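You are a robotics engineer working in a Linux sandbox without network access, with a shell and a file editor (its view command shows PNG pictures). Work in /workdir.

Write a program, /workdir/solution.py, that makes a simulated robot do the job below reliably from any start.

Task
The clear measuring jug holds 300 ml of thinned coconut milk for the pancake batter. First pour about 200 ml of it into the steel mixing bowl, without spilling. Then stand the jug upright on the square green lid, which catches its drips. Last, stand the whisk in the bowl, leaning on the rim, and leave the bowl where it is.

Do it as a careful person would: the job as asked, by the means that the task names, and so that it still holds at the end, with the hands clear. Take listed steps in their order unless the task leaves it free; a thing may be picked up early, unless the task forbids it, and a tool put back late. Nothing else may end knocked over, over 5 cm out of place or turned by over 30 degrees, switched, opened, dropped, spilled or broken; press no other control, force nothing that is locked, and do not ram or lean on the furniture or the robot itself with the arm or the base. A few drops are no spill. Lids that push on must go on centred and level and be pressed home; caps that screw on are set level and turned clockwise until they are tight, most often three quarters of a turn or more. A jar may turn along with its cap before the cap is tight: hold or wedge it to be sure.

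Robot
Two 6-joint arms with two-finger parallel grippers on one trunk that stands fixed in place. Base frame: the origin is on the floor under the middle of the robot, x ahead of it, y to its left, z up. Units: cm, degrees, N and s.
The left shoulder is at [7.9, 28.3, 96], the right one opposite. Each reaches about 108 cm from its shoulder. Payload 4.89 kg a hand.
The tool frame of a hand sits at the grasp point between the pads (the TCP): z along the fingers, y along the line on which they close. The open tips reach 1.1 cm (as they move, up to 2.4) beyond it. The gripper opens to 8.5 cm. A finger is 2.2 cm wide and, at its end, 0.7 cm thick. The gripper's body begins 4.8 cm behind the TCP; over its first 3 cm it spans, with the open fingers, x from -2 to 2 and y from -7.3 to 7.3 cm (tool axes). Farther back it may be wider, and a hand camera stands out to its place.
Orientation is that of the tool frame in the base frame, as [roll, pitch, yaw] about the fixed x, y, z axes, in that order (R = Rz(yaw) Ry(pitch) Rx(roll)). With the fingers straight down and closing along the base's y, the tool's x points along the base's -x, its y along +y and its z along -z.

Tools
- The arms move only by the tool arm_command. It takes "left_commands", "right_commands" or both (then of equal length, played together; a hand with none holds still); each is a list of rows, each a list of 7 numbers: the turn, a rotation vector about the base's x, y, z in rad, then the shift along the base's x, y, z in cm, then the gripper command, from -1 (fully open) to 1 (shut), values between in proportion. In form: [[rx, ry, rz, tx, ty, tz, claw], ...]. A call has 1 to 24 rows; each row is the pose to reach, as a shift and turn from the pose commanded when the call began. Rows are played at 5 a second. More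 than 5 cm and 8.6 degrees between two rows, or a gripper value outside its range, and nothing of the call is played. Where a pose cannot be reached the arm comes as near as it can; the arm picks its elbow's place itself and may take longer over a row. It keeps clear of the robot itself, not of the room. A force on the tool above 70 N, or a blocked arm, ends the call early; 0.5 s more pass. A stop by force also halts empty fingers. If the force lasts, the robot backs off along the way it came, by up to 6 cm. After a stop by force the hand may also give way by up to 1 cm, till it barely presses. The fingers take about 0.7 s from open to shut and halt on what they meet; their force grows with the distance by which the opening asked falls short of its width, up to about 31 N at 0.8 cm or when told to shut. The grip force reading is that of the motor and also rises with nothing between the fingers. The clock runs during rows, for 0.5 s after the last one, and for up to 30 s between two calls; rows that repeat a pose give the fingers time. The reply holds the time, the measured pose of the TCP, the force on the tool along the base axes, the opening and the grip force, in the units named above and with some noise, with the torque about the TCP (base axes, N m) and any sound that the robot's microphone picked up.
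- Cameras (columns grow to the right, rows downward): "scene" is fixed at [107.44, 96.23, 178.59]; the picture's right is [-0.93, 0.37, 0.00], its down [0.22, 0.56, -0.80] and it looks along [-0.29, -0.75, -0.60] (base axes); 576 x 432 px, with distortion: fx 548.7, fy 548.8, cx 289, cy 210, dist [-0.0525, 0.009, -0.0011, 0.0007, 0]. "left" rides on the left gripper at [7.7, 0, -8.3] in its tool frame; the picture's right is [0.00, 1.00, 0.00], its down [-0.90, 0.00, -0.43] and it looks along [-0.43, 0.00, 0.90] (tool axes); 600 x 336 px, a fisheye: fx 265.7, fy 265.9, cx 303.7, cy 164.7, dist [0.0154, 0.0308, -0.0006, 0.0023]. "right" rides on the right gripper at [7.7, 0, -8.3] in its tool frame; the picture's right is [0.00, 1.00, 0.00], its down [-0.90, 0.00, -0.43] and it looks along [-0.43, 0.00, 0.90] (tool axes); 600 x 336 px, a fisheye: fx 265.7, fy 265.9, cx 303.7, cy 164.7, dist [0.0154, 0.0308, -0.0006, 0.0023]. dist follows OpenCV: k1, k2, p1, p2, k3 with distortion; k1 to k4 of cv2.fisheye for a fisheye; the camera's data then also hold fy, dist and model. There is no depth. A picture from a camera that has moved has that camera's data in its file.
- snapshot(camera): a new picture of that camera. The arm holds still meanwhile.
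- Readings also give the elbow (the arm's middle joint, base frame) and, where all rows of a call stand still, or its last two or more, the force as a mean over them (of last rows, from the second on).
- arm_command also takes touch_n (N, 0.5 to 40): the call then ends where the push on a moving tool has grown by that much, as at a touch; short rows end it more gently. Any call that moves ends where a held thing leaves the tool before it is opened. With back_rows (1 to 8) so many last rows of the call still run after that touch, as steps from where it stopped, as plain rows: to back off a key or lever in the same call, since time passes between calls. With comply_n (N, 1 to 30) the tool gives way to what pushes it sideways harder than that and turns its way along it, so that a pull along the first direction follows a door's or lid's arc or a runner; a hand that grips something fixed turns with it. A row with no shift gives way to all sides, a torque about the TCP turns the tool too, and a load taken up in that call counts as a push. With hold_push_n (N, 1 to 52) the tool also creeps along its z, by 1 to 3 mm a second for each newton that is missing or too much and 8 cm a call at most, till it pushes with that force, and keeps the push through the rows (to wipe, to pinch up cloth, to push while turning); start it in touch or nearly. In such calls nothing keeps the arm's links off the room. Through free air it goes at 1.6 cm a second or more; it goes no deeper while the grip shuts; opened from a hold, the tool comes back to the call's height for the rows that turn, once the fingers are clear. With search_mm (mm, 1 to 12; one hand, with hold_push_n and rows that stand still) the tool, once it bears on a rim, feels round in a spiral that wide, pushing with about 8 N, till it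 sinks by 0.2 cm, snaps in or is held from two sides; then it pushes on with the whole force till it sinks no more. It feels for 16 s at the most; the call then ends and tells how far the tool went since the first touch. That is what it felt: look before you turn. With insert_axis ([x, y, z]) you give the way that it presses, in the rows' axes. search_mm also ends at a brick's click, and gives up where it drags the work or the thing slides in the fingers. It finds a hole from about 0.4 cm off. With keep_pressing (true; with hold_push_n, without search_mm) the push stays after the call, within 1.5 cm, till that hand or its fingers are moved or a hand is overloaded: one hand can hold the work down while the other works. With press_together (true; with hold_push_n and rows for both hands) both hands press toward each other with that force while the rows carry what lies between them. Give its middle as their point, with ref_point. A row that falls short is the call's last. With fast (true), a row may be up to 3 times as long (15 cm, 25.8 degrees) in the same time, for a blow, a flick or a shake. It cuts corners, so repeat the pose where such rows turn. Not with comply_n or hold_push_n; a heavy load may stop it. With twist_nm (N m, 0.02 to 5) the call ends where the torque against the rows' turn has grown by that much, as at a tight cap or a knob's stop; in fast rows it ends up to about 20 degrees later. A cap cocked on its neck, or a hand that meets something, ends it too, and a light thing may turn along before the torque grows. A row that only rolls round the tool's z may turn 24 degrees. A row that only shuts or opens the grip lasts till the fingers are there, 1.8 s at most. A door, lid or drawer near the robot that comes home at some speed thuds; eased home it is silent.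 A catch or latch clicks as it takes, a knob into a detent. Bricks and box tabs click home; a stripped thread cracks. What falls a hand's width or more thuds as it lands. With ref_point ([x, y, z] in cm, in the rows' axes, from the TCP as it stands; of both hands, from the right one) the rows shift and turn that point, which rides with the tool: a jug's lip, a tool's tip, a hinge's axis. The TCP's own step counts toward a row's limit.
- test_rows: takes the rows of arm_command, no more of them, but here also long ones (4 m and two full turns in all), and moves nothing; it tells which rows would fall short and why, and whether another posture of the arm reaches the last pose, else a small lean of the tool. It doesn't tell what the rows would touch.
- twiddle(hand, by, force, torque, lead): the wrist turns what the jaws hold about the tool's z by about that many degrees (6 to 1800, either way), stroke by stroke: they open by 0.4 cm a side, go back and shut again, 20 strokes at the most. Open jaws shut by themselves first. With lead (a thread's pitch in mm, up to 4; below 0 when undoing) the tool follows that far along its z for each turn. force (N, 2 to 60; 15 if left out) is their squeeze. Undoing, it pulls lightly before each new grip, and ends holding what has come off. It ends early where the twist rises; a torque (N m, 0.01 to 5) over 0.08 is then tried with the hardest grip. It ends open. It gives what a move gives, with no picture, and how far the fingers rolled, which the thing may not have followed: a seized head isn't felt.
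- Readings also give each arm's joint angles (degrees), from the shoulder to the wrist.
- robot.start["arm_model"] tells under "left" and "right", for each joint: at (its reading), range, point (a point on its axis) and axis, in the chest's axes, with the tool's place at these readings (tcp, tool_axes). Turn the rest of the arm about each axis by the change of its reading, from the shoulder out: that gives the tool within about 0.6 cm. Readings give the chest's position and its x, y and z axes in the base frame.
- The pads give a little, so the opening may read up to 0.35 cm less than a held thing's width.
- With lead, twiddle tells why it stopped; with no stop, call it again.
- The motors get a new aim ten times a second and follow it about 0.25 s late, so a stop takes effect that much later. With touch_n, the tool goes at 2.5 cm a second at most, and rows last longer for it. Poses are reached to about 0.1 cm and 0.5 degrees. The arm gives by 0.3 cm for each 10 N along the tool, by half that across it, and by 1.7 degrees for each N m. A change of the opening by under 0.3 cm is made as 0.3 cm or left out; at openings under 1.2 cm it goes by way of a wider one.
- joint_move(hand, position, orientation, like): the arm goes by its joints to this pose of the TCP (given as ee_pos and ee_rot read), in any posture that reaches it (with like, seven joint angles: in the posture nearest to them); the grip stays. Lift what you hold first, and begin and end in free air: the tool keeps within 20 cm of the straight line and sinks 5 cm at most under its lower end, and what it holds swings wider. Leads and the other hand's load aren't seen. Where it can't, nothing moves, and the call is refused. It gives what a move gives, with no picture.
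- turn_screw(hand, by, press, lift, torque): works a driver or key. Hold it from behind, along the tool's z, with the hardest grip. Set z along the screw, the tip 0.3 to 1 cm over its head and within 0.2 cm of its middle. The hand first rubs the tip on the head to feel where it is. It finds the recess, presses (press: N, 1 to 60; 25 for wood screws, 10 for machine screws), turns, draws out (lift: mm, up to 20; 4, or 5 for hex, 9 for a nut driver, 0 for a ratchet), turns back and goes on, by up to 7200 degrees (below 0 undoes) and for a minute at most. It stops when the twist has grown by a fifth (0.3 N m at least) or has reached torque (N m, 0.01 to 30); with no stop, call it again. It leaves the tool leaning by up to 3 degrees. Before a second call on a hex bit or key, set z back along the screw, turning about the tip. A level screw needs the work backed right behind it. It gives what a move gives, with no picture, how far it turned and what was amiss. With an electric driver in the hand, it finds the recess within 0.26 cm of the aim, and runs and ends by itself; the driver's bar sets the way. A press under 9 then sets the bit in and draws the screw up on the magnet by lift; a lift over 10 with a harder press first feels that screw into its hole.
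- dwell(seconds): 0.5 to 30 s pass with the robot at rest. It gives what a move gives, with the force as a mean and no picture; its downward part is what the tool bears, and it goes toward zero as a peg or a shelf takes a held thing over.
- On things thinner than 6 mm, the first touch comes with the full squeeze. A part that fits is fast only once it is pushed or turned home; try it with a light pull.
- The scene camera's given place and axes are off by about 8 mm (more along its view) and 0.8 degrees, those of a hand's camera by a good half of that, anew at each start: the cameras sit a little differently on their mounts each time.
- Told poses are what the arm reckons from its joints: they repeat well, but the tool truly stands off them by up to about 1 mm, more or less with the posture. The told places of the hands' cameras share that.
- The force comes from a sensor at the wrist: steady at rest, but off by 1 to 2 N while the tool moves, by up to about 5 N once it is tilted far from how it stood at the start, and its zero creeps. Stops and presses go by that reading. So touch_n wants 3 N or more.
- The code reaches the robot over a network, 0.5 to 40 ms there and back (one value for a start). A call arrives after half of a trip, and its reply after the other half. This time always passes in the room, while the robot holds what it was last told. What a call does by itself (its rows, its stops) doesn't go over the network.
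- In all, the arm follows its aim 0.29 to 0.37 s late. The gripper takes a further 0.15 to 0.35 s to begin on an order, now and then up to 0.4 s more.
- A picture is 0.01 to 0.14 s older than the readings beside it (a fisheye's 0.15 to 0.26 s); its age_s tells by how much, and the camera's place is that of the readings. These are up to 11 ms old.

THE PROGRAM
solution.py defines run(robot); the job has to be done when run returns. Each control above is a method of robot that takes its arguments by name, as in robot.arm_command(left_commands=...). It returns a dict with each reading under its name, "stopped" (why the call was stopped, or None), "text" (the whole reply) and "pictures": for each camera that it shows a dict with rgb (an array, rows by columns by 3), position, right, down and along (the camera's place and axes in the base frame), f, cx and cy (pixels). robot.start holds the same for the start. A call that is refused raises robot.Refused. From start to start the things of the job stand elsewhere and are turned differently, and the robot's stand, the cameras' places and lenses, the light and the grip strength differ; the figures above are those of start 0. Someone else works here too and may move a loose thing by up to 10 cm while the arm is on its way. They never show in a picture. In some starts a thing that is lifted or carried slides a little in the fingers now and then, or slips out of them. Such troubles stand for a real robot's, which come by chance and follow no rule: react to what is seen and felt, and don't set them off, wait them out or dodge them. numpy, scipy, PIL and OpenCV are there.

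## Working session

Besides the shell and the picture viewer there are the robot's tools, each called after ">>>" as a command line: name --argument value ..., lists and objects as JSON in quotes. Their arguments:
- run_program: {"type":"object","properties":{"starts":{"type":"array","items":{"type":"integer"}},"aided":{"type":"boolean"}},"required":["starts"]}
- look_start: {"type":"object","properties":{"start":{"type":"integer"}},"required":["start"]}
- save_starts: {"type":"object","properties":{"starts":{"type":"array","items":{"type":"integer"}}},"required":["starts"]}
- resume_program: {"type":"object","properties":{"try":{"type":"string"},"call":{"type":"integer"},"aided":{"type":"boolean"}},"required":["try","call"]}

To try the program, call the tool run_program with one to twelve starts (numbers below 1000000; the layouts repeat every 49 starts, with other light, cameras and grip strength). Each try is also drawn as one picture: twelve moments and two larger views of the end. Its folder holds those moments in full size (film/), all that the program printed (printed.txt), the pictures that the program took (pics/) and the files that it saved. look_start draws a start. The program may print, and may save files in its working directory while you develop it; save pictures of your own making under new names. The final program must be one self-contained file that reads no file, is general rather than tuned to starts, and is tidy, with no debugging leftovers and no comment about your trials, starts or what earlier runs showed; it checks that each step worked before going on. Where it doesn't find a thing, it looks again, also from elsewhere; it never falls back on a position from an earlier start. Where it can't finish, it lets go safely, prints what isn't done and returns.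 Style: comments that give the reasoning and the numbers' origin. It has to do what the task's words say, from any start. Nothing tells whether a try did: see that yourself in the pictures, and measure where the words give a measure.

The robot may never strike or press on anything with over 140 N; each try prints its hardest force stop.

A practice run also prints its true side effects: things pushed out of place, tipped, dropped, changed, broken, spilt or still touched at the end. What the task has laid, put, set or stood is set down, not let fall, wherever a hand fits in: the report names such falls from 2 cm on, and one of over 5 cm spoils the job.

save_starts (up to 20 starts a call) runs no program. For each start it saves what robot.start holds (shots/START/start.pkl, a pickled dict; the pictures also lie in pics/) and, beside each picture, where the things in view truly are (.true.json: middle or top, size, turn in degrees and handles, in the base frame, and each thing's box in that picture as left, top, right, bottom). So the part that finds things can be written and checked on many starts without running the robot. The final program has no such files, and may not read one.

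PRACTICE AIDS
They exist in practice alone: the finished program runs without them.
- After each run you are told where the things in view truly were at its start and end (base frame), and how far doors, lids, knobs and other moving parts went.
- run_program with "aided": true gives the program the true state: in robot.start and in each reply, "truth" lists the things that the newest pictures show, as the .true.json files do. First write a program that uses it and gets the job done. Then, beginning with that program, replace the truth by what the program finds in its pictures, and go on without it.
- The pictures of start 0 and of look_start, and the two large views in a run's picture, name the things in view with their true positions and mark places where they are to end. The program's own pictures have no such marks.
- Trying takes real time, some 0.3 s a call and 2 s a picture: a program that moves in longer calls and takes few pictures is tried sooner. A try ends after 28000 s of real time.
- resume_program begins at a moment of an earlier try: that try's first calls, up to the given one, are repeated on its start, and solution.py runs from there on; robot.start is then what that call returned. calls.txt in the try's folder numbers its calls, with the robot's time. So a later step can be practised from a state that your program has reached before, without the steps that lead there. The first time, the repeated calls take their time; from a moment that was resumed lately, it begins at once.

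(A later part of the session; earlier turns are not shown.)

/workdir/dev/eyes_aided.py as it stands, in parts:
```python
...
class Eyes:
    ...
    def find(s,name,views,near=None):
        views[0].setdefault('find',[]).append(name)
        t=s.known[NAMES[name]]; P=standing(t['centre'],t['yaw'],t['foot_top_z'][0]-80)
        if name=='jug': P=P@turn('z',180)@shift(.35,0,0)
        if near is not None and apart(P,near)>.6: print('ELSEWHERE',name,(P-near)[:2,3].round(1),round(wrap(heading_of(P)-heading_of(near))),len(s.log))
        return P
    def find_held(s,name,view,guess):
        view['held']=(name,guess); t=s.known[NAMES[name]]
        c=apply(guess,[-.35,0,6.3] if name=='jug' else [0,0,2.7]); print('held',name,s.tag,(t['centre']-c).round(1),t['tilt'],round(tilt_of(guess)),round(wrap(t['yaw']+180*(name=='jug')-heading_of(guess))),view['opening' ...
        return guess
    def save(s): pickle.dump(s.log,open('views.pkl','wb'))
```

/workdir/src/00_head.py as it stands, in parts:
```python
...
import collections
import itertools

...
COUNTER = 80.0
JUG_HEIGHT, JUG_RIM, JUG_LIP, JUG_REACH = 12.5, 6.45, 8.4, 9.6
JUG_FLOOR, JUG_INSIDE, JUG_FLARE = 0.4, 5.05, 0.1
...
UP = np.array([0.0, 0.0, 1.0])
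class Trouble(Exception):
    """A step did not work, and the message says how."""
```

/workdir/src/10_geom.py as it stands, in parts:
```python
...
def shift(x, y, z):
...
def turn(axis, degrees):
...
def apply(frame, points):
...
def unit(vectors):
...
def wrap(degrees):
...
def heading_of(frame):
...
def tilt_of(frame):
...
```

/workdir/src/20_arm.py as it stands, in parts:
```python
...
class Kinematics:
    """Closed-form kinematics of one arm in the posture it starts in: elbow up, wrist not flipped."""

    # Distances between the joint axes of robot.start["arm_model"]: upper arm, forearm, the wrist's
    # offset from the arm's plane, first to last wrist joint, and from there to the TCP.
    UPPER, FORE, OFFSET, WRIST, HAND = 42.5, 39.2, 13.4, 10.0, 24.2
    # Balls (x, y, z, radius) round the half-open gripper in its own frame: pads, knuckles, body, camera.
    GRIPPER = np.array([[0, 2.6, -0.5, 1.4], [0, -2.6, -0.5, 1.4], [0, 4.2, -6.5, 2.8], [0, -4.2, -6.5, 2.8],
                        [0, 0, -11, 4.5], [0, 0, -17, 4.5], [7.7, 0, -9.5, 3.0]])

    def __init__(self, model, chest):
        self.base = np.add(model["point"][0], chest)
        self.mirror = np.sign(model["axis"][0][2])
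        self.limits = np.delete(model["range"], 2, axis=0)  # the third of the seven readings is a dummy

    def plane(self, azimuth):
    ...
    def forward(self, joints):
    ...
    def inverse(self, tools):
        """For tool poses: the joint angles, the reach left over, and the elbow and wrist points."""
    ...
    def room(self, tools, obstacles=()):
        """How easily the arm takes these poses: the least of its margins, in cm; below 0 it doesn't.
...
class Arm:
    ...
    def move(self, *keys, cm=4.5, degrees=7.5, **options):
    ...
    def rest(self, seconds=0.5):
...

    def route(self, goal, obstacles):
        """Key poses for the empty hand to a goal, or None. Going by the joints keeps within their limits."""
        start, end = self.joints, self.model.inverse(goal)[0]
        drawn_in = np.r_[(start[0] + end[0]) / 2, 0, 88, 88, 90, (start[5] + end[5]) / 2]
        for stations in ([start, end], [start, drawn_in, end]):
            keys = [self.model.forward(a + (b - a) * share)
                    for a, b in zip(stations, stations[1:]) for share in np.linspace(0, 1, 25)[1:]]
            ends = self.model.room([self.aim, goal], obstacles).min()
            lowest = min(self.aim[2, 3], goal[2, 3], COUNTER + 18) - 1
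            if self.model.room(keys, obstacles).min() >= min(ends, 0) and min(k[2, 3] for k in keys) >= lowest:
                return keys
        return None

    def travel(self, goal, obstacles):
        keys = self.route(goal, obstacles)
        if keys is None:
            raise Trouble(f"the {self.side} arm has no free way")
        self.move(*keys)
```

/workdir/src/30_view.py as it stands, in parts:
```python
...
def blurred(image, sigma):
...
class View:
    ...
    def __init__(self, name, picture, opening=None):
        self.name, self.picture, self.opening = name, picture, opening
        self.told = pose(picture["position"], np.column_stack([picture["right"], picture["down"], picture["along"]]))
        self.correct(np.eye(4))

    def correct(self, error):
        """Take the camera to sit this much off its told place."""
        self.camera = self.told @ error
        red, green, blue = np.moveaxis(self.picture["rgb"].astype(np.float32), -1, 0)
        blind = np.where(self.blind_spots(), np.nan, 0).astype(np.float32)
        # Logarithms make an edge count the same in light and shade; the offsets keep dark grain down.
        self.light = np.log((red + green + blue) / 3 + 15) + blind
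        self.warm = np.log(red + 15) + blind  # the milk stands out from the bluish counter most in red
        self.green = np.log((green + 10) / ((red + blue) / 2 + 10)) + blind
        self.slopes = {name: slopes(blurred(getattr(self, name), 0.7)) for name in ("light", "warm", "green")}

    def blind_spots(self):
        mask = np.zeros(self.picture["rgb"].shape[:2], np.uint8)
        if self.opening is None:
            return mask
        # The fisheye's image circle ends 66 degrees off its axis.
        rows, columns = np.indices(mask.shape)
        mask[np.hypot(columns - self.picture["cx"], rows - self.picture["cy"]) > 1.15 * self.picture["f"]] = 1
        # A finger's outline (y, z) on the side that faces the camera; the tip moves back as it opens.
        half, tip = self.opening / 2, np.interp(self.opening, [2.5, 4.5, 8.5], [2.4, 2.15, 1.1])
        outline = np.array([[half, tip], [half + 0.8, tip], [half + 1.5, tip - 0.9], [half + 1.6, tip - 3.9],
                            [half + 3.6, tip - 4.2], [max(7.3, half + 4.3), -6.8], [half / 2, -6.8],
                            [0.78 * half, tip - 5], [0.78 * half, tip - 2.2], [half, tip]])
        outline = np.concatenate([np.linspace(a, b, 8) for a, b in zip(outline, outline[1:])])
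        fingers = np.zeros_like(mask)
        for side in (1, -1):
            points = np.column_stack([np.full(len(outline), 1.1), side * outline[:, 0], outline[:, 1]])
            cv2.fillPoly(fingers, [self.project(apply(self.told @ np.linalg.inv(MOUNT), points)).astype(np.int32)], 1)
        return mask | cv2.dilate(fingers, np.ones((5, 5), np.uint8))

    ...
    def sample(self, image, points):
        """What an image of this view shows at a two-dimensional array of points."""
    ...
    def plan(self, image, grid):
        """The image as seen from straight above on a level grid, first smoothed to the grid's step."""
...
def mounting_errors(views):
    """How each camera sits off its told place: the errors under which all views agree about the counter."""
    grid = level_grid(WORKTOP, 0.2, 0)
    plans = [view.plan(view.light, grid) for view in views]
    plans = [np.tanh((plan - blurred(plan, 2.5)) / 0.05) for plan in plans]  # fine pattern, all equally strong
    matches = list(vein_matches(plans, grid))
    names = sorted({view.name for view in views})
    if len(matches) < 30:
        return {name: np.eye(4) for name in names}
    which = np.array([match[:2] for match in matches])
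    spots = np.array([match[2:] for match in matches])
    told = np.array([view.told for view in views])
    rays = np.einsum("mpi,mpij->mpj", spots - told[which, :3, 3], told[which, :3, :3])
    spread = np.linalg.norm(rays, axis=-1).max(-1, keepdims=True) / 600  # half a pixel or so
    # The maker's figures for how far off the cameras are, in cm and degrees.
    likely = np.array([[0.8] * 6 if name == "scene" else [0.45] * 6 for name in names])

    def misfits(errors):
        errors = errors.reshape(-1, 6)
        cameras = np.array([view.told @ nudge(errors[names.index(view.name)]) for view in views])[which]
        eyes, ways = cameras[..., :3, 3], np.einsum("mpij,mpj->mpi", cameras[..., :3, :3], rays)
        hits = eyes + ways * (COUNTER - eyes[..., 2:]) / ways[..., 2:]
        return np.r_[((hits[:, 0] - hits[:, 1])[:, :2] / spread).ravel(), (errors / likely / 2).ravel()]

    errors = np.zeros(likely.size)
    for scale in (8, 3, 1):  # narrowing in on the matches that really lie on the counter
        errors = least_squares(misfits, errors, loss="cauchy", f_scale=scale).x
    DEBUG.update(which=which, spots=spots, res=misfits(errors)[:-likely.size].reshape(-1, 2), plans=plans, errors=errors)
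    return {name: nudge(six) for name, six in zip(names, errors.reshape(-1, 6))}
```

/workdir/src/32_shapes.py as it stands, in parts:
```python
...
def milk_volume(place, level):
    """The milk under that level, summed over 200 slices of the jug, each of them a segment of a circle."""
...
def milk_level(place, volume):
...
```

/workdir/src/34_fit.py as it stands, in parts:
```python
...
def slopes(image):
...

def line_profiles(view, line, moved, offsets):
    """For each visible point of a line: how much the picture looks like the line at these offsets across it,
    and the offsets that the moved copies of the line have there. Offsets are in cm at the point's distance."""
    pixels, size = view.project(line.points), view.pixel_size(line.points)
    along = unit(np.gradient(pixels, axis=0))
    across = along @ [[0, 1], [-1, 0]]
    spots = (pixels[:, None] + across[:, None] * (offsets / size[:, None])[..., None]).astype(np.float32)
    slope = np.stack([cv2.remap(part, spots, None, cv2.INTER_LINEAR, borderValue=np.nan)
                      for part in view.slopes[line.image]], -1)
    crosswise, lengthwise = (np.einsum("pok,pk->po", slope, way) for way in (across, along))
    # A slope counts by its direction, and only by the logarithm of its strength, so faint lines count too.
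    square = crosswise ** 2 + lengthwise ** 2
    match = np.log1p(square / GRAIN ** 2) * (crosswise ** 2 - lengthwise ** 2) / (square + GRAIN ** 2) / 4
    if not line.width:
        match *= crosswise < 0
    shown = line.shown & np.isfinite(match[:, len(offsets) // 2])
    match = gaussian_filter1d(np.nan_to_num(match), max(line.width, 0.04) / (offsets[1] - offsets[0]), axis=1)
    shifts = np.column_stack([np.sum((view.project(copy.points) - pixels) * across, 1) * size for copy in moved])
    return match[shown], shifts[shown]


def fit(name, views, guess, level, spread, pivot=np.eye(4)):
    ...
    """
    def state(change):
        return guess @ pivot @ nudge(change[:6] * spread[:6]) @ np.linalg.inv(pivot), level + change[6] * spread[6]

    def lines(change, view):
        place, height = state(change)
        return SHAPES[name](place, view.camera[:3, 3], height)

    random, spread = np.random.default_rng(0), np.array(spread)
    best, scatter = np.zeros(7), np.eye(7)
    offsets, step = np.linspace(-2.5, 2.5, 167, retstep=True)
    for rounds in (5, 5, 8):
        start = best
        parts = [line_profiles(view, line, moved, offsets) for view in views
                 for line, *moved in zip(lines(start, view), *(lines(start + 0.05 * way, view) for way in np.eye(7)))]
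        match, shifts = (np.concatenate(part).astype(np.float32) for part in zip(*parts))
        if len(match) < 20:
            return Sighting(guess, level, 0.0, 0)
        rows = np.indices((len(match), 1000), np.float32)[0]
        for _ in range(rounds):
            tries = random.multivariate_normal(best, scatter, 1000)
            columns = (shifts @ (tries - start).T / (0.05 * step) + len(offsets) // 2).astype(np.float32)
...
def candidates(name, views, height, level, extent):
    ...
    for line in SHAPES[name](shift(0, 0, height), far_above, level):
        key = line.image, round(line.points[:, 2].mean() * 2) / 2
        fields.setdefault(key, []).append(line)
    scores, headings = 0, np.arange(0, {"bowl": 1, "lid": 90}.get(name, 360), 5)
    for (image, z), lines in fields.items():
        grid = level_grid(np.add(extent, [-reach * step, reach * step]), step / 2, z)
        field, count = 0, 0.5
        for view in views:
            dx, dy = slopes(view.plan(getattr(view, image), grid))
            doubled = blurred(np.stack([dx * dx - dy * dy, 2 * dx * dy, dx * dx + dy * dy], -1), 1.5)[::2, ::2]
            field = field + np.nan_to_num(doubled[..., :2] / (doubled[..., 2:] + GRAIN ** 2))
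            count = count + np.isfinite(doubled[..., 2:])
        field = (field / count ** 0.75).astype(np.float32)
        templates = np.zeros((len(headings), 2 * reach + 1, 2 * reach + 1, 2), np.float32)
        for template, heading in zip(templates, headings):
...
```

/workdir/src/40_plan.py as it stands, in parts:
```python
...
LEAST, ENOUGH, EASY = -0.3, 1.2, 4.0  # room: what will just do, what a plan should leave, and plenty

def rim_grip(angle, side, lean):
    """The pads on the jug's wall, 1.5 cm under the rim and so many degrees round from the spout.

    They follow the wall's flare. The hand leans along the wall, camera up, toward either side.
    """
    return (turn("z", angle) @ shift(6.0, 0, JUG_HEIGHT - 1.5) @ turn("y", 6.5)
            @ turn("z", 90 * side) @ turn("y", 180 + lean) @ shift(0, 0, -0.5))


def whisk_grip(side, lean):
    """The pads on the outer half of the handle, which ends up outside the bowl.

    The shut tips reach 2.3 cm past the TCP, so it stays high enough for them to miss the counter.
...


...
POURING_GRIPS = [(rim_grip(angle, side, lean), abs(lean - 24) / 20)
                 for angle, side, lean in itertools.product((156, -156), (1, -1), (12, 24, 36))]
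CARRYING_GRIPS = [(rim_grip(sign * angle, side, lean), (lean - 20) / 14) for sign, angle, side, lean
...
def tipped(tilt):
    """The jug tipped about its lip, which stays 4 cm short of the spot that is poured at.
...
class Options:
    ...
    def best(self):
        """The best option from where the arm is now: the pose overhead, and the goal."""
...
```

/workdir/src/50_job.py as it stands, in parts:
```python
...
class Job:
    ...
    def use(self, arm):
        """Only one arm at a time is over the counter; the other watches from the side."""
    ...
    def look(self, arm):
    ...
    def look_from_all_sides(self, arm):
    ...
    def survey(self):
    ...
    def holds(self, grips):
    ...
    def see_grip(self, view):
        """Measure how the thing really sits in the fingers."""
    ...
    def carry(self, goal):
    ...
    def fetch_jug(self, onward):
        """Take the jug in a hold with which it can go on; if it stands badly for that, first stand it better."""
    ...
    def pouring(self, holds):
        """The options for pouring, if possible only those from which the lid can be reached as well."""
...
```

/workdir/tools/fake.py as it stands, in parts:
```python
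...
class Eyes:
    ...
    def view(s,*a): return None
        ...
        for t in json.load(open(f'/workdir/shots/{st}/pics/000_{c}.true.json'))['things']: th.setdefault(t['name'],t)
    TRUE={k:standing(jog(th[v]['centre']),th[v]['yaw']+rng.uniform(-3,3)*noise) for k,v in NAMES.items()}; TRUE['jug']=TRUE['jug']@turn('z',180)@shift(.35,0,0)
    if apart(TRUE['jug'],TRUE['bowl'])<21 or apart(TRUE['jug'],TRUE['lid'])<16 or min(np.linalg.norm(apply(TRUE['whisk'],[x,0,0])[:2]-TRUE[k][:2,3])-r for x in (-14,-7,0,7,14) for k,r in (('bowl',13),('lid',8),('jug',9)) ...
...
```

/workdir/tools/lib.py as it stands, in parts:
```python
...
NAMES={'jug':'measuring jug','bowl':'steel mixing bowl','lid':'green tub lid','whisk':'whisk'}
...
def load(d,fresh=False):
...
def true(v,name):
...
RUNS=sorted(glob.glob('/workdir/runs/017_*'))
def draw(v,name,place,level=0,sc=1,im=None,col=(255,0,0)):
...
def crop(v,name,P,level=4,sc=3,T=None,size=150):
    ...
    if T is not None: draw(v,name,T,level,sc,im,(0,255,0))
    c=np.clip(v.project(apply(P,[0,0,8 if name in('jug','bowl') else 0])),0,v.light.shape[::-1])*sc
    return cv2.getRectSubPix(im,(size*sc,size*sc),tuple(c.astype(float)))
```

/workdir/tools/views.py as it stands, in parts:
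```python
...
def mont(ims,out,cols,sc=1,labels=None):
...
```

```bash
cd /workdir && cat >> tools/lib.py <<'E'
def held_views(V,name='jug'): return [(i,v) for i,v in enumerate(V) if 'held' in v.log and v.log['held'][0]==name]
def tool_of(v): return v.told@np.linalg.inv(MOUNT)
E
cat > /tmp/a.py <<'E'
exec(open('/workdir/tools/lib.py').read())
ims=[];lab=[]
for d in RUNS:
    V=load(d); vol=300
    for i,v in held_views(V):
        G=v.log['held'][1]; tag=v.log['tag']; vol={'v61':190,'v66':110}.get(tag,vol)
        S=fit('jug',[v],G,milk_level(G,vol),[.6,.15,.8,3,4,3,.4],np.linalg.inv(G)@tool_of(v))
        t=v.log['truth'][NAMES['jug']]; c=apply(S.place,[-.63,0,6.3])
        print(d[-7:],i,f'{tag:4s} {S.score:.2f} {S.seen} V {milk_volume(S.place,S.level):.0f}',(c-t['centre']),f"tilt {tilt_of(S.place):.1f} {t['tilt']} yaw {wrap(heading_of(S.place)-t['yaw']-180):.1f}")
        if d[-7:] in('_start3','_start0'): ims.append(draw(v,'jug',S.place,S.level,1.5)); lab.append((d[-7:],i))
mont(ims,'v/a.jpg',2,1,lab)
E
python /tmp/a.py
```

```text
_start0 8      0.76 136 V 287 [ 0.45 -0.35 -0.38] tilt 4.5 1 yaw -4.9
_start0 9      0.63 141 V 284 [ 0.31 -0.53 -0.37] tilt 4.6 1 yaw -3.7
_start0 12      0.64 144 V 297 [-0.07 -0.09  0.07] tilt 1.1 1 yaw 2.2
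_start0 16 v0   0.62 148 V 284 [-0.19 -0.22  0.07] tilt 42.9 44 yaw -2.6
_start0 20 v61  0.57 146 V 166 [-0.2  -0.11 -0.06] tilt 43.0 44 yaw -2.8
_start0 24 v66  0.60 157 V 103 [-0.   -0.11 -0.23] tilt 43.7 44 yaw -11.2
_start0 28      0.73 160 V 95 [0.06 0.06 0.15] tilt 9.1 9 yaw -3.0
_start1 8      0.60 134 V 298 [ 0.08 -0.05 -0.08] tilt 1.6 0 yaw 2.5
_start1 12 v0   0.71 128 V 293 [-0.15 -0.02 -0.04] tilt 40.9 42 yaw 0.1
_start1 16 v61  0.70 128 V 186 [-0.17 -0.1  -0.11] tilt 39.7 42 yaw -0.2
_start1 20 v66  0.70 131 V 116 [-0.2  -0.11  0.01] tilt 40.7 42 yaw 0.3
_start1 24      0.65 129 V 116 [-0.1  -0.08 -0.1 ] tilt 1.4 1 yaw -0.7
start11 8      0.70 126 V 299 [ 0.1  -0.16  0.08] tilt 1.1 1 yaw 1.2
start11 9      0.82 126 V 298 [ 0.12 -0.08  0.06] tilt 2.4 2 yaw 1.5
start11 12      0.77 116 V 318 [ 0.01  0.08 -0.16] tilt 1.2 1 yaw 0.0
start11 16 v0   0.62 117 V 305 [0.09 0.21 0.17] tilt 41.5 41 yaw 4.0
start11 20 v61  0.69 113 V 182 [0.02 0.14 0.13] tilt 40.7 42 yaw 2.1
start11 24 v66  0.62 117 V 106 [0.02 0.18 0.07] tilt 40.1 41 yaw 1.7
start11 28      0.71 113 V 114 [-0.16  0.    0.07] tilt 2.4 1 yaw 3.8
start12 8      0.62 137 V 280 [ 0.06 -0.14  0.11] tilt 3.2 0 yaw 1.4
start12 9      0.62 137 V 310 [-0.04 -0.17  0.3 ] tilt 1.0 0 yaw 1.4
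start12 12      0.55 115 V 262 [-0.02  0.07  0.06] tilt 2.7 2 yaw 2.5
start12 16 v0   0.55 115 V 296 [0.03 0.2  0.44] tilt 42.6 41 yaw 4.6
start12 20 v61  0.62 112 V 188 [-0.1   0.12  0.36] tilt 41.3 41 yaw 3.2
start12 24 v66  0.65 122 V 115 [-0.04  0.24  0.33] tilt 39.3 40 yaw 3.3
start12 28      0.60 120 V 109 [-0.14  0.2   0.23] tilt 8.8 9 yaw 1.6
_start2 8      0.68 129 V 299 [-0.07 -0.06  0.36] tilt 0.8 1 yaw 1.4
_start2 12 v0   0.57 129 V 306 [-0.16 -0.15 -0.1 ] tilt 39.6 42 yaw 1.2
_start2 16 v61  0.55 132 V 175 [-0.29 -0.14  0.16] tilt 41.1 42 yaw 0.7
_start2 20 v66  0.58 135 V 112 [-0.39 -0.09  0.23] tilt 41.8 42 yaw 0.8
_start2 24      0.74 129 V 101 [-0.07  0.12  0.26] tilt 1.0 1 yaw 1.9
start21 8      0.67 127 V 295 [-0.03 -0.03  0.4 ] tilt 1.2 0 yaw 1.3
start21 12 v0   0.56 127 V 283 [-0.22 -0.27  0.25] tilt 40.6 42 yaw 2.6
start21 16 v61  0.58 127 V 177 [-0.31 -0.17  0.43] tilt 41.9 42 yaw 3.4
start21 20 v66  0.61 129 V 113 [-0.41 -0.15  0.48] tilt 42.1 42 yaw 2.7
start21 24      0.56 126 V 101 [-0.09 -0.    0.33] tilt 3.5 3 yaw 0.8
_start3 8      0.58 140 V 302 [0.04 0.26 0.3 ] tilt 1.7 0 yaw 2.1
_start3 12 v0   0.65 144 V 283 [-0.25  0.43  0.49] tilt 41.1 42 yaw 2.4
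_start3 16 v61  0.72 144 V 180 [-0.17  0.31  0.4 ] tilt 41.1 42 yaw 3.3
_start3 20 v66  0.71 142 V 116 [-0.14  0.36  0.61] tilt 42.2 42 yaw 3.2
_start3 24      0.57 154 V 139 [-0.14 -0.06  0.22] tilt 1.7 2 yaw -1.4
start43 8      0.70 107 V 291 [-0.18  0.14  0.67] tilt 2.2 1 yaw -7.6
start43 9      0.71 108 V 298 [0.12 0.11 0.28] tilt 2.2 2 yaw 1.8
start43 12      0.76 131 V 310 [ 0.26 -0.05  0.53] tilt 1.9 1 yaw 1.1
start43 16 v0   0.74 134 V 286 [-0.05 -0.44  0.42] tilt 40.4 42 yaw 2.4
start43 20 v61  0.74 134 V 178 [-0.12 -0.41  0.51] tilt 41.0 42 yaw 2.5
start43 24 v66  0.73 139 V 111 [-0.15 -0.36  0.62] tilt 42.2 41 yaw 1.2
start43 28      0.54 133 V 119 [0.24 0.04 0.6 ] tilt 1.5 1 yaw -0.4
start46 8      0.60 137 V 267 [ 0.82 -0.29 -0.63] tilt 6.1 0 yaw 2.8
start46 9      0.71 134 V 291 [-0.1  -0.13  0.33] tilt 0.7 0 yaw 0.9
start46 12      0.55 131 V 282 [-0.04 -0.15 -0.03] tilt 1.3 0 yaw 2.7
start46 16 v0   0.59 131 V 283 [-0.02 -0.22  0.17] tilt 41.4 42 yaw 1.9
start46 20 v61  0.66 131 V 174 [-0.02 -0.15  0.02] tilt 41.1 42 yaw 2.1
start46 24 v66  0.68 134 V 111 [-0.05 -0.06  0.1 ] tilt 41.3 42 yaw 1.7
start46 28      0.48 131 V 78 [-0.1  -0.11  0.16] tilt 1.2 1 yaw 2.1
_start5 8      0.58 126 V 314 [-0.04 -0.02  0.18] tilt 0.7 0 yaw 1.0
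_start5 12 v0   0.57 126 V 281 [-0.03 -0.12 -0.02] tilt 40.9 42 yaw 2.3
_start5 16 v61  0.56 125 V 172 [-0.2 -0.1  0.2] tilt 42.6 42 yaw 1.6
_start5 20 v66  0.62 131 V 111 [-0.22 -0.09  0.39] tilt 43.0 42 yaw 1.4
_start5 24      0.51 121 V 93 [-0.06  0.07  0.08] tilt 1.2 1 yaw 1.6
_start6 8      0.67 133 V 312 [-0.26 -0.12  0.33] tilt 0.5 0 yaw 2.2
_start6 9      0.70 136 V 306 [ 0.06 -0.01  0.02] tilt 2.2 1 yaw 5.8
_start6 12      0.68 138 V 289 [-0.02  0.1   0.06] tilt 3.1 0 yaw 1.4
_start6 16 v0   0.55 140 V 296 [-0.02  0.25  0.22] tilt 42.0 42 yaw 1.8
_start6 20 v61  0.56 138 V 171 [-0.11  0.17  0.2 ] tilt 41.7 42 yaw 1.6
_start6 24 v66  0.53 139 V 102 [-0.2   0.21  0.53] tilt 43.0 42 yaw 1.2
_start6 28      0.58 148 V 85 [ 0.19 -0.08 -0.22] tilt 2.3 1 yaw 5.8
_start8 8      0.67 129 V 302 [-0.06 -0.1   0.26] tilt 0.3 0 yaw 1.8
_start8 12 v0   0.63 127 V 282 [-0.15 -0.24  0.02] tilt 40.1 42 yaw 2.2
_start8 16 v61  0.57 128 V 174 [-0.18 -0.14 -0.04] tilt 40.9 42 yaw 2.5
_start8 20 v66  0.61 131 V 112 [-0.16 -0.17  0.06] tilt 41.3 42 yaw 2.6
_start8 24      0.65 128 V 99 [-0.14 -0.03  0.06] tilt 0.7 0 yaw 1.6
```

View /workdir/v/a.jpg

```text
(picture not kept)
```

```bash
cd /workdir && cat > /tmp/a.py <<'E'
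exec(open('/workdir/tools/lib.py').read())
import matplotlib; matplotlib.use('Agg'); import matplotlib.pyplot as plt
E
python /tmp/a.py 2>&1 | tail -1
cat > /tmp/a.py <<'E'
exec(open('/workdir/tools/lib.py').read())
from cam import grid
strips=[]; 
for d in RUNS:
    V=load(d); T=true(V[6],'jug'); S=fit('jug',V[:8],T,4.0,[.3,.3,0,0,0,2,.3]); v=V[7]; P=S.place
    e=apply(np.linalg.inv(P),v.camera[:3,3]); a0=np.arctan2(e[1],e[0]); sg=np.sign(apply(np.linalg.inv(P),tool_of(v)[:3,3])[:2]@[-np.sin(a0),np.cos(a0)])
    A,R=np.meshgrid(a0+sg*np.radians(np.arange(-180,180,.25)),np.arange(7.3,5.6,-.017))
    im=v.sample(v.picture['rgb'].astype(np.float32),apply(P,np.stack([R*np.cos(A),R*np.sin(A),0*A+12.4],-1)))
    im=(255*(np.nan_to_num(im)/255)**.8).astype(np.uint8)
    for r in (7,6.5,6): im[int((7.3-r)/.017),::8]=(255,0,0)
    strips.append(im); print(d[-7:],e,np.hypot(*e[:2]))
mont(strips,'v/a.jpg',1,1.2)
E
python /tmp/a.py
```

```text
ModuleNotFoundError: No module named 'matplotlib'
_start0 [ 2.34 -7.62 29.33] 7.9758003088082265
_start1 [-5.89  6.61 28.84] 8.856441390538366
start11 [-0.84 -7.88 29.29] 7.927672040314996
start12 [-6.25 -5.26 30.58] 8.170226673377517
_start2 [-5.56 -7.06 29.02] 8.988533579891172
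start21 [-5.79 -6.99 29.4 ] 9.080683889926643
_start3 [-8.    3.16 29.79] 8.596788017259968
start43 [-11.49   0.41  28.49] 11.498355671339347
start46 [ 2.83  8.11 29.14] 8.586849850488864
_start5 [-5.54 -7.19 28.7 ] 9.076788577649273
_start6 [ 2.48  7.52 29.36] 7.914439594575144
_start8 [-6.57 -6.35 28.89] 9.130498455780259
```

View /workdir/v/a.jpg

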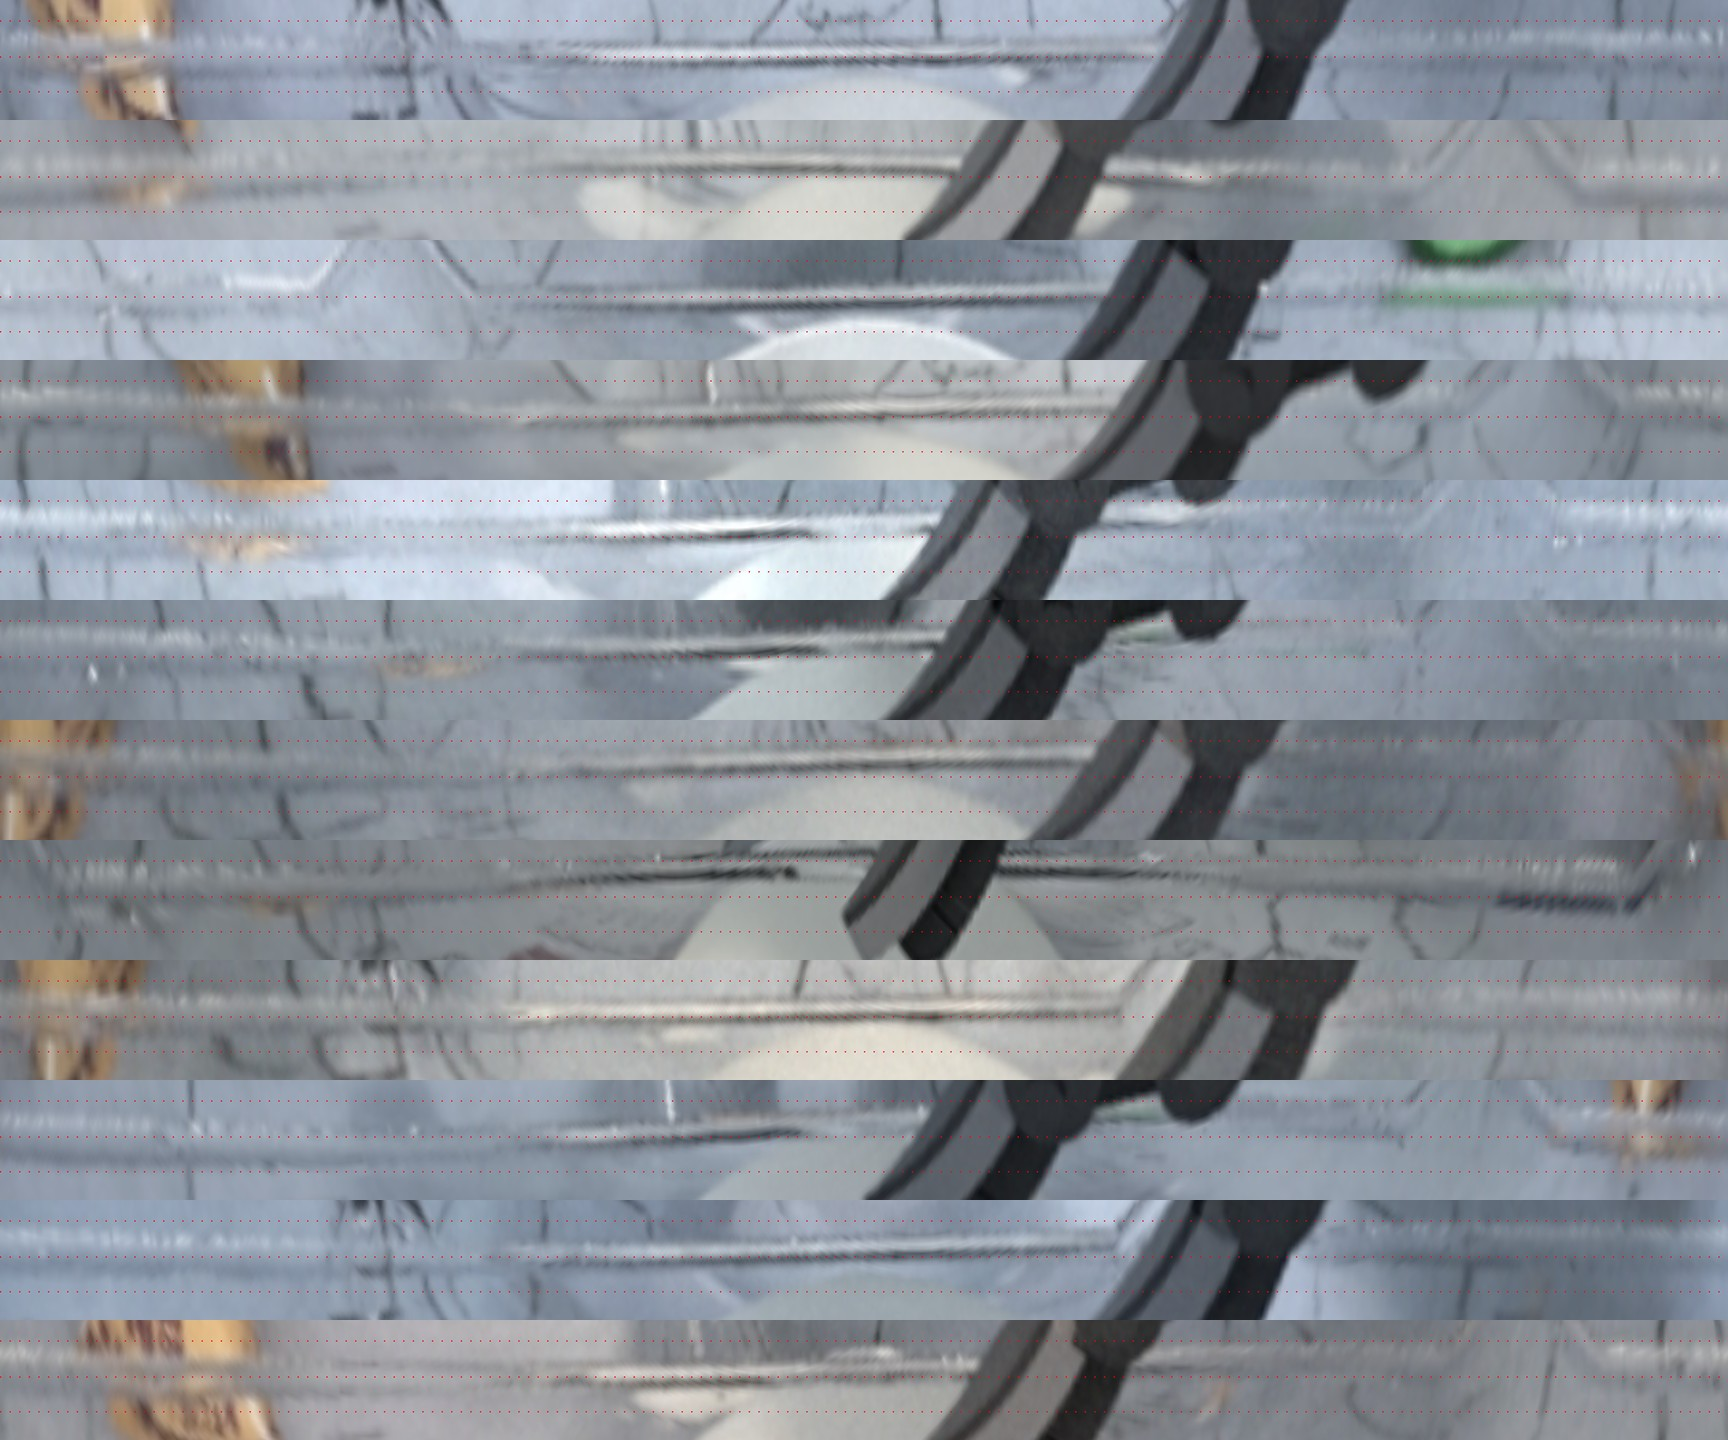

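```bash
cd /workdir && sed -i 's/12.5, 6.45, 8.4, 9.6/12.5, 6.55, 8.5, 9.6/' src/00_head.py && cat > /tmp/a.py <<'E'
exec(open('/workdir/tools/lib.py').read())
ALL=[load(d) for d in RUNS]
def ev():
    st=[];R={'v0':[],'v61':[],'v66':[],'':[]}
    for V in ALL:
        T=true(V[6],'jug'); S=fit('jug',V[:8],T,4.0,[.3,.3,0,0,0,2,.5]); st.append((S.score,milk_volume(S.place,S.level),S.level))
        for i,v in held_views(V):
            tag=v.log['tag']
            if not tag: continue
            G=v.log['held'][1]; t=v.log['truth'][NAMES['jug']]; G=shift(*(t['centre']-apply(G,[-.63,0,6.3])))@G
            S=fit('jug',[v],G,milk_level(G,{'v0':300,'v61':180,'v66':110}[tag]),[.3,.3,.3,2,2,2,.5],np.linalg.inv(G)@tool_of(v))
            R[tag].append((S.score,milk_volume(S.place,S.level),apply(np.linalg.inv(S.place),t['centre'])[2]-6.3,tilt_of(S.place)-t['tilt']))
    st=np.array(st); np.set_printoptions(precision=3)
    print((JUG_FLOOR,JUG_INSIDE,JUG_FLARE),'stand',st.mean(0),*[f'{k} {np.mean(R[k],0)}' for k in ('v0','v61','v66')],'sd V0 diff',np.std(st[:,1]-np.array(R['v0'])[:,1]).round(1),flush=True)
for JUG_FLOOR,JUG_INSIDE,JUG_FLARE in eval(sys.argv[1]): ev()
E
export OMP_NUM_THREADS=1; python /tmp/a.py "[(.4,5.05,.1),(.6,5.07,.1),(.2,5.03,.1),(.4,5.15,.1),(.4,4.95,.1)]" > /tmp/o1 2>&1 & python /tmp/a.py "[(.4,5.15,.075),(.4,4.95,.125),(.6,5.17,.08),(.6,4.98,.12),(.8,5.09,.1)]" > /tmp/o2 2>&1; wait; cat /tmp/o1 /tmp/o2
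```

```text
(0.4, 5.15, 0.075) stand [  0.633 315.128   3.991] v0 [  0.62  305.007  -0.147  -0.644] v61 [  0.63  184.834  -0.099  -0.665] v66 [  0.642 116.728  -0.143  -0.187] sd V0 diff 15.4
(0.4, 4.95, 0.125) stand [  0.623 310.33    4.079] v0 [  0.61  283.677  -0.04   -0.691] v61 [  0.611 173.995  -0.096  -0.246] v66 [  0.631 109.364  -0.151   0.261] sd V0 diff 10.7
(0.6, 5.17, 0.08) stand [  0.635 300.354   3.995] v0 [  0.615 297.278  -0.065  -0.92 ] v61 [  0.608 180.852  -0.077  -0.446] v66 [  0.616 113.684  -0.166   0.636] sd V0 diff 12.1
(0.6, 4.98, 0.12) stand [  0.615 299.927   4.139] v0 [  0.601 274.601  -0.026  -0.773] v61 [  0.595 169.418  -0.058   0.047] v66 [  0.61  107.053  -0.175   0.867] sd V0 diff 16.5
(0.8, 5.09, 0.1) stand [  0.617 288.326   4.121] v0 [  0.599 273.173  -0.032  -0.853] v61 [  0.576 167.835  -0.052  -0.   ] v66 [  0.581 108.27   -0.148   1.478] sd V0 diff 20.5
```

```bash
cd /workdir && cat /tmp/o1; grep -n "np.set_print" /tmp/a.py | head -1
```

```text
13:    st=np.array(st); np.set_printoptions(precision=3)
```

```bash
cd /workdir && free -g | head -2 && python - <<'E'
s=open('/workdir/src/30_view.py').read()
old=s[s.index("        self.correct(np.eye(4))"):s.index("    def blind_spots")]
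new='''        self.camera = self.told

    def correct(self, error):
        """Take the camera to sit this much off its told place."""
        self.camera = self.told @ error

    def image(self, kind):
        """The picture as logarithms, so that an edge counts the same in light and shade.

        The milk stands out from the bluish counter most in red, and the lid by green against the rest.
        """
        red, green, blue = np.moveaxis(self.picture["rgb"] + np.float32(12), -1, 0)  # the 12 damps dark grain
        value = {"grey": (red + green + blue) / 3, "red": red, "green": 2 * green / (red + blue)}[kind]
        return np.where(self.blind_spots(), np.nan, np.log(value))

'''
s=s.replace(old,new).replace("view.plan(view.light, grid)",'view.plan(view.image("grey"), grid)')
open('/workdir/src/30_view.py','w').write(s)
s=open('/workdir/src/32_shapes.py').read()
s=s.replace('"light"','"grey"').replace('"warm"','"red"')
open('/workdir/src/32_shapes.py','w').write(s)
s=open('/workdir/src/34_fit.py').read()
s=s.replace("def line_profiles(view, line, moved, offsets):","def line_profiles(view, image_slopes, line, moved, offsets):").replace("for part in view.slopes[line.image]]","for part in image_slopes]")
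s=s.replace("line_profiles(view, line, moved, offsets) for","line_profiles(view, image_slopes(view, line.image), line, moved, offsets) for")
s=s.replace("    random, spread =","    image_slopes = functools.cache(lambda view, kind: slopes(blurred(view.image(kind), 0.7)))\n    random, spread =")
s=s.replace("getattr(view, image)","view.image(image)")
open('/workdir/src/34_fit.py','w').write(s)
s=open('/workdir/src/00_head.py').read()
s=s.replace("import itertools","import functools\nimport itertools")
open('/workdir/src/00_head.py','w').write(s)
s=open('/workdir/tools/lib.py').read()
s=s.replace("v.light.shape[::-1]","v.picture['rgb'].shape[1::-1]")
open('/workdir/tools/lib.py','w').write(s)
E
export OMP_NUM_THREADS=1; (python /tmp/a.py "[(.4,5.05,.1),(.4,5.1,.087),(.2,5.08,.087),(.3,5.09,.087)]" > /tmp/o1 2>&1 &  python /tmp/a.py "[(.3,5.14,.08),(.3,5.04,.1),(.3,5.09,.1),(.5,5.13,.087)]" > /tmp/o2 2>&1; wait); cat /tmp/o1 /tmp/o2
```

```text
               total        used        free      shared  buff/cache   available
Mem:               3           0           3           0           0           3
(0.4, 5.05, 0.1) stand [  0.638 312.891   4.037] v0 [  0.628 294.964  -0.103  -0.688] v61 [  0.63  179.166  -0.095  -0.422] v66 [  0.649 113.098  -0.163   0.004] sd V0 diff 13.1
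(0.4, 5.1, 0.087) stand [  0.64  314.      4.015] v0 [  0.63  300.164  -0.125  -0.597] v61 [  0.635 181.957  -0.114  -0.552] v66 [  0.652 114.999  -0.156  -0.126] sd V0 diff 14.1
(0.2, 5.08, 0.087) stand [  0.63  326.996   3.983] v0 [  0.63  322.022  -0.092  -0.972] v61 [  0.648 186.198  -0.112  -0.768] v66 [  0.665 117.101  -0.106  -0.799] sd V0 diff 20.8
(0.3, 5.09, 0.087) stand [  0.636 320.53    3.999] v0 [  0.631 308.012  -0.124  -0.729] v61 [  0.641 184.184  -0.11   -0.669] v66 [  0.654 115.959  -0.14   -0.375] sd V0 diff 15.3
(0.3, 5.14, 0.08) stand [  0.632 319.722   3.942] v0 [  0.629 313.347  -0.101  -0.819] v61 [  0.643 186.15   -0.1    -0.727] v66 [  0.655 117.276  -0.132  -0.374] sd V0 diff 16.1
(0.3, 5.04, 0.1) stand [  0.636 318.977   4.016] v0 [  0.632 297.181  -0.146  -0.57 ] v61 [  0.637 180.952  -0.124  -0.525] v66 [  0.654 114.069  -0.155  -0.328] sd V0 diff 13.3
(0.3, 5.09, 0.1) stand [  0.632 316.54    3.925] v0 [  0.627 299.604  -0.102  -0.748] v61 [  0.632 182.241  -0.094  -0.51 ] v66 [  0.651 114.774  -0.165  -0.076] sd V0 diff 10.9
(0.5, 5.13, 0.087) stand [  0.64  306.576   3.997] v0 [  0.627 297.135  -0.092  -0.802] v61 [  0.623 180.997  -0.088  -0.446] v66 [  0.638 113.885  -0.167   0.336] sd V0 diff 12.4
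```

```bash
cd /workdir && python - <<'E'
s=open('src/00_head.py').read()
s=s.replace("0.4, 5.05, 0.1","0.4, 5.1, 0.09"); open('src/00_head.py','w').write(s)
s=open('dev/eyes_aided.py').read()
s=s.replace("P@turn('z',180)@shift(.35,0,0)","P@turn('z',181.5)@shift(.63,0,0)").replace("[-.35,0,6.3]","[-.63,0,6.3]"); open('dev/eyes_aided.py','w').write(s)
s=open('src/40_plan.py').read()
old=s[s.index("def rim_grip"):s.index("def whisk_grip")]
new='''def rim_grip(angle, side, lean):
    """The pads on the jug's wall, so many degrees round from the spout, and following its flare.

    The hand leans along the wall, camera up, toward either side. It goes as deep as keeps its
    knuckles over the rim, so that the jug may slide a good way before it is lost.
    """
    depth = min(2.0, 3.4 - lean / 20)
    return (turn("z", angle) @ shift(6.3, 0, JUG_HEIGHT) @ turn("y", 6) @ shift(0, 0, -depth)
            @ turn("z", 90 * side) @ turn("y", 180 + lean))


'''
s=s.replace(old,new).replace("(156, -156)","(153, -153)"); open('src/40_plan.py','w').write(s)
s=open('src/20_arm.py').read()
old=s[s.index("    def route(self"):]
new='''    def travel(self, goal, obstacles):
        """Take the empty hand to a goal: up, across over all things, and down again.

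        Across it goes by its joints, which keeps them within their limits, if need be with the arm drawn in.
        """
        def raised(tool):
            rise = max(COUNTER + 23 - tool[2, 3], 0)
            inward = unit((self.model.base - tool[:3, 3]) * [1, 1, 0])
            return max((shift(*(rise * (UP + share * inward))) @ tool for share in (0, 0.3, 0.6)),
                       key=lambda high: min(self.model.room(high, obstacles), ENOUGH))

        start, end = self.model.inverse(np.array([raised(self.aim), raised(goal)]))[0]
        drawn_in = np.r_[(start[0] + end[0]) / 2, 0, 88, 88, 90, (start[5] + end[5]) / 2]
        ends = self.model.room([self.aim, goal], obstacles).min()
        for stations in ([start, end], [start, drawn_in, end]):
            keys = [self.model.forward(a + (b - a) * share)
                    for a, b in zip(stations, stations[1:]) for share in np.linspace(0, 1, 25)]
            if self.model.room(keys, obstacles).min() >= min(ends, 0) and min(k[2, 3] for k in keys) > COUNTER + 20:
                self.move(*keys, goal)
                return
        raise Trouble(f"the {self.side} arm has no free way")
'''
s=s.replace(old,new)
s=s.replace("[0, 2.6, -0.5, 1.4], [0, -2.6, -0.5, 1.4]","[0, 2.6, 0.7, 1.7], [0, -2.6, 0.7, 1.7]")
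open('src/20_arm.py','w').write(s)
s=open('tools/fake.py').read()
s=s.replace("turn('z',180)@shift(.35,0,0)","turn('z',181.5)@shift(.63,0,0)"); open('tools/fake.py','w').write(s)
E
export OMP_NUM_THREADS=1; ( (timeout 550 python tools/fake.py 2>&1 | cut -c1-220 | awk '$5<0.8 || /!!!/') & (timeout 550 python tools/fake.py 1 6 2>&1 | cut -c1-220| awk '$5<0.3 || /!!!/' > /tmp/o2) ; wait); echo; cat /tmp/o2
```

```text
 1 138s 80 room -0.0 cpu 1.2 | jug L 4.0 q6 87 ->q6 -167 32cm 76 | whisk L 3.6 q6 116 ->q6 3 36cm -67
 2 173s 104 room 0.5 cpu 2.8 | jug R 4.7 q6 -124 ->q6 23 16cm -154 | jug L 4.9 q6 -145 ->q6 -158 27cm -30 | whisk L 4.5 q6 -78 ->q6 -84 29cm 20
 3 141s 83 room 0.2 cpu 1.0 | jug L 3.0 q6 85 ->q6 -159 22cm 100 | whisk L 5.1 q6 -90 ->q6 -50 36cm 45
 9 135s 82 room 0.4 cpu 1.2 | jug L 2.7 q6 -127 ->q6 -152 40cm -50 | whisk L 4.5 q6 -47 ->q6 -47 43cm 27
12 173s 103 room 0.6 cpu 3.3 | jug R 5.6 q6 155 ->q6 57 0cm 86 | jug L 0.6 q6 125 ->q6 132 36cm -15 | whisk L 5.0 q6 83 ->q6 79 44cm 8
15 165s 101 room 0.3 cpu 2.5 | jug L 3.9 q6 154 ->q6 102 10cm -44 | jug L 3.5 q6 -146 ->q6 -147 44cm -30 | whisk L 4.5 q6 -138 ->q6 -80 41cm 95
37 127s 79 room 0.3 cpu 1.3 | jug L 2.6 q6 92 ->q6 126 21cm 18 | whisk L 6.7 q6 19 ->q6 15 47cm 22
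38 167s 101 room 0.7 cpu 2.5 | jug L 4.3 q6 -156 ->q6 -135 0cm 20 | jug L 2.9 q6 151 ->q6 162 43cm -15 | whisk L 0.7 q6 -60 ->q6 -18 36cm 59
43 79s 47 room 2.0 cpu 2.1 | jug L 2.0 q6 -164 ->q6 -134 5cm 32 | jug L 1.8 q6 121 !!! the left arm has no free way with its load ['pour', 'carry', 'way']

 1 136s 80 room -0.3 cpu 1.3 | jug L 3.2 q6 67 ->q6 -152 25cm 109 | whisk L 2.5 q6 111 ->q6 -10 35cm -80
11 136s 80 room 0.0 cpu 1.2 | jug L 3.1 q6 161 ->q6 -147 22cm 38 | whisk L 1.3 q6 -91 ->q6 -24 33cm 62
22 131s 78 room 1.4 cpu 2.5 | jug R 3.8 q6 -155 ->q6 -97 10cm -46 | jug L 2.6 q6 -158 ->q6 -151 35cm -15 !!! the whisk is out of reach ['stand_whisk']
23 118s 74 room 1.5 cpu 2.6 | jug L 3.7 q6 154 ->q6 86 10cm -51 | jug L 2.6 q6 151 ->q6 164 45cm -15 !!! the whisk is out of reach ['stand_whisk']
38 147s 85 room 1.1 cpu 2.9 | jug R 4.7 q6 144 ->q6 142 0cm 2 | jug L 1.1 q6 133 ->q6 -153 45cm 45 !!! the whisk is out of reach ['stand_whisk']
```

```bash
cd /workdir && cat > dev/e12.py <<'E'

def run(robot):
    self = job = Job(robot)
    try:
        job.survey()
        self.fetch_jug(lambda: self.pouring(self.holds(POURING_GRIPS)))
        arm = self.hold.arm
        overhead, spot = self.pouring([self.hold])[0].best()
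        self.carry(overhead)
        def tip(*tilts, **kw):
            arm.move(*[spot @ tipped(t) @ self.hold.grip for t in tilts], **kw)
        def see(tag):
            self.eyes.tag=tag; self.see_grip(self.look(arm)); self.eyes.tag=''
        tip(30, cm=2, degrees=4); arm.rest(1); see('t30_0')
        tip(42, cm=2, degrees=4); arm.rest(1); see('v0')
        tip(48, cm=2, degrees=4); arm.rest(1); see('t48_0')
        if POUR:
            k = int(abs(robot.start['left_ee_pos'][0] * 100)) % 5
            for n, tilt in enumerate((62 + k * .5, 65 + k * .7)):
                tip(52, cm=2, degrees=4); tip(56, tilt, degrees=0.7); arm.rest(5)
                tip(56, 48, degrees=4); arm.rest(1.5); see(f't48_{n+1}')
                tip(42, degrees=4); arm.rest(1.5); see(f'v{n+1}'); print('tilt', tilt)
                self.eyes.tag=f'bowl{n+1}'; self.look_from_all_sides(arm); self.eyes.tag=''
            tip(30, degrees=4); arm.rest(1); see('t30_2')
        tip(30, degrees=4); arm.move(overhead @ self.hold.grip)
        spot = spot @ shift(-19, 0, 2)
        tip(30, cm=3); self.eyes.tag='bowl3'; self.look_from_all_sides(arm)
        tip(50, 70, 85, 97, degrees=3); arm.rest(8); see('dry'); tip(60, 30)
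    except Trouble as trouble:
        print("TROUBLE", trouble)
    finally:
        job.eyes.save()
E
(cat src/00_head.py src/10_geom.py src/20_arm.py dev/eyes_aided.py src/40_plan.py src/50_job.py; echo "POUR=True"; cat dev/e12.py) > solution.py
```

```text
(no output)
```

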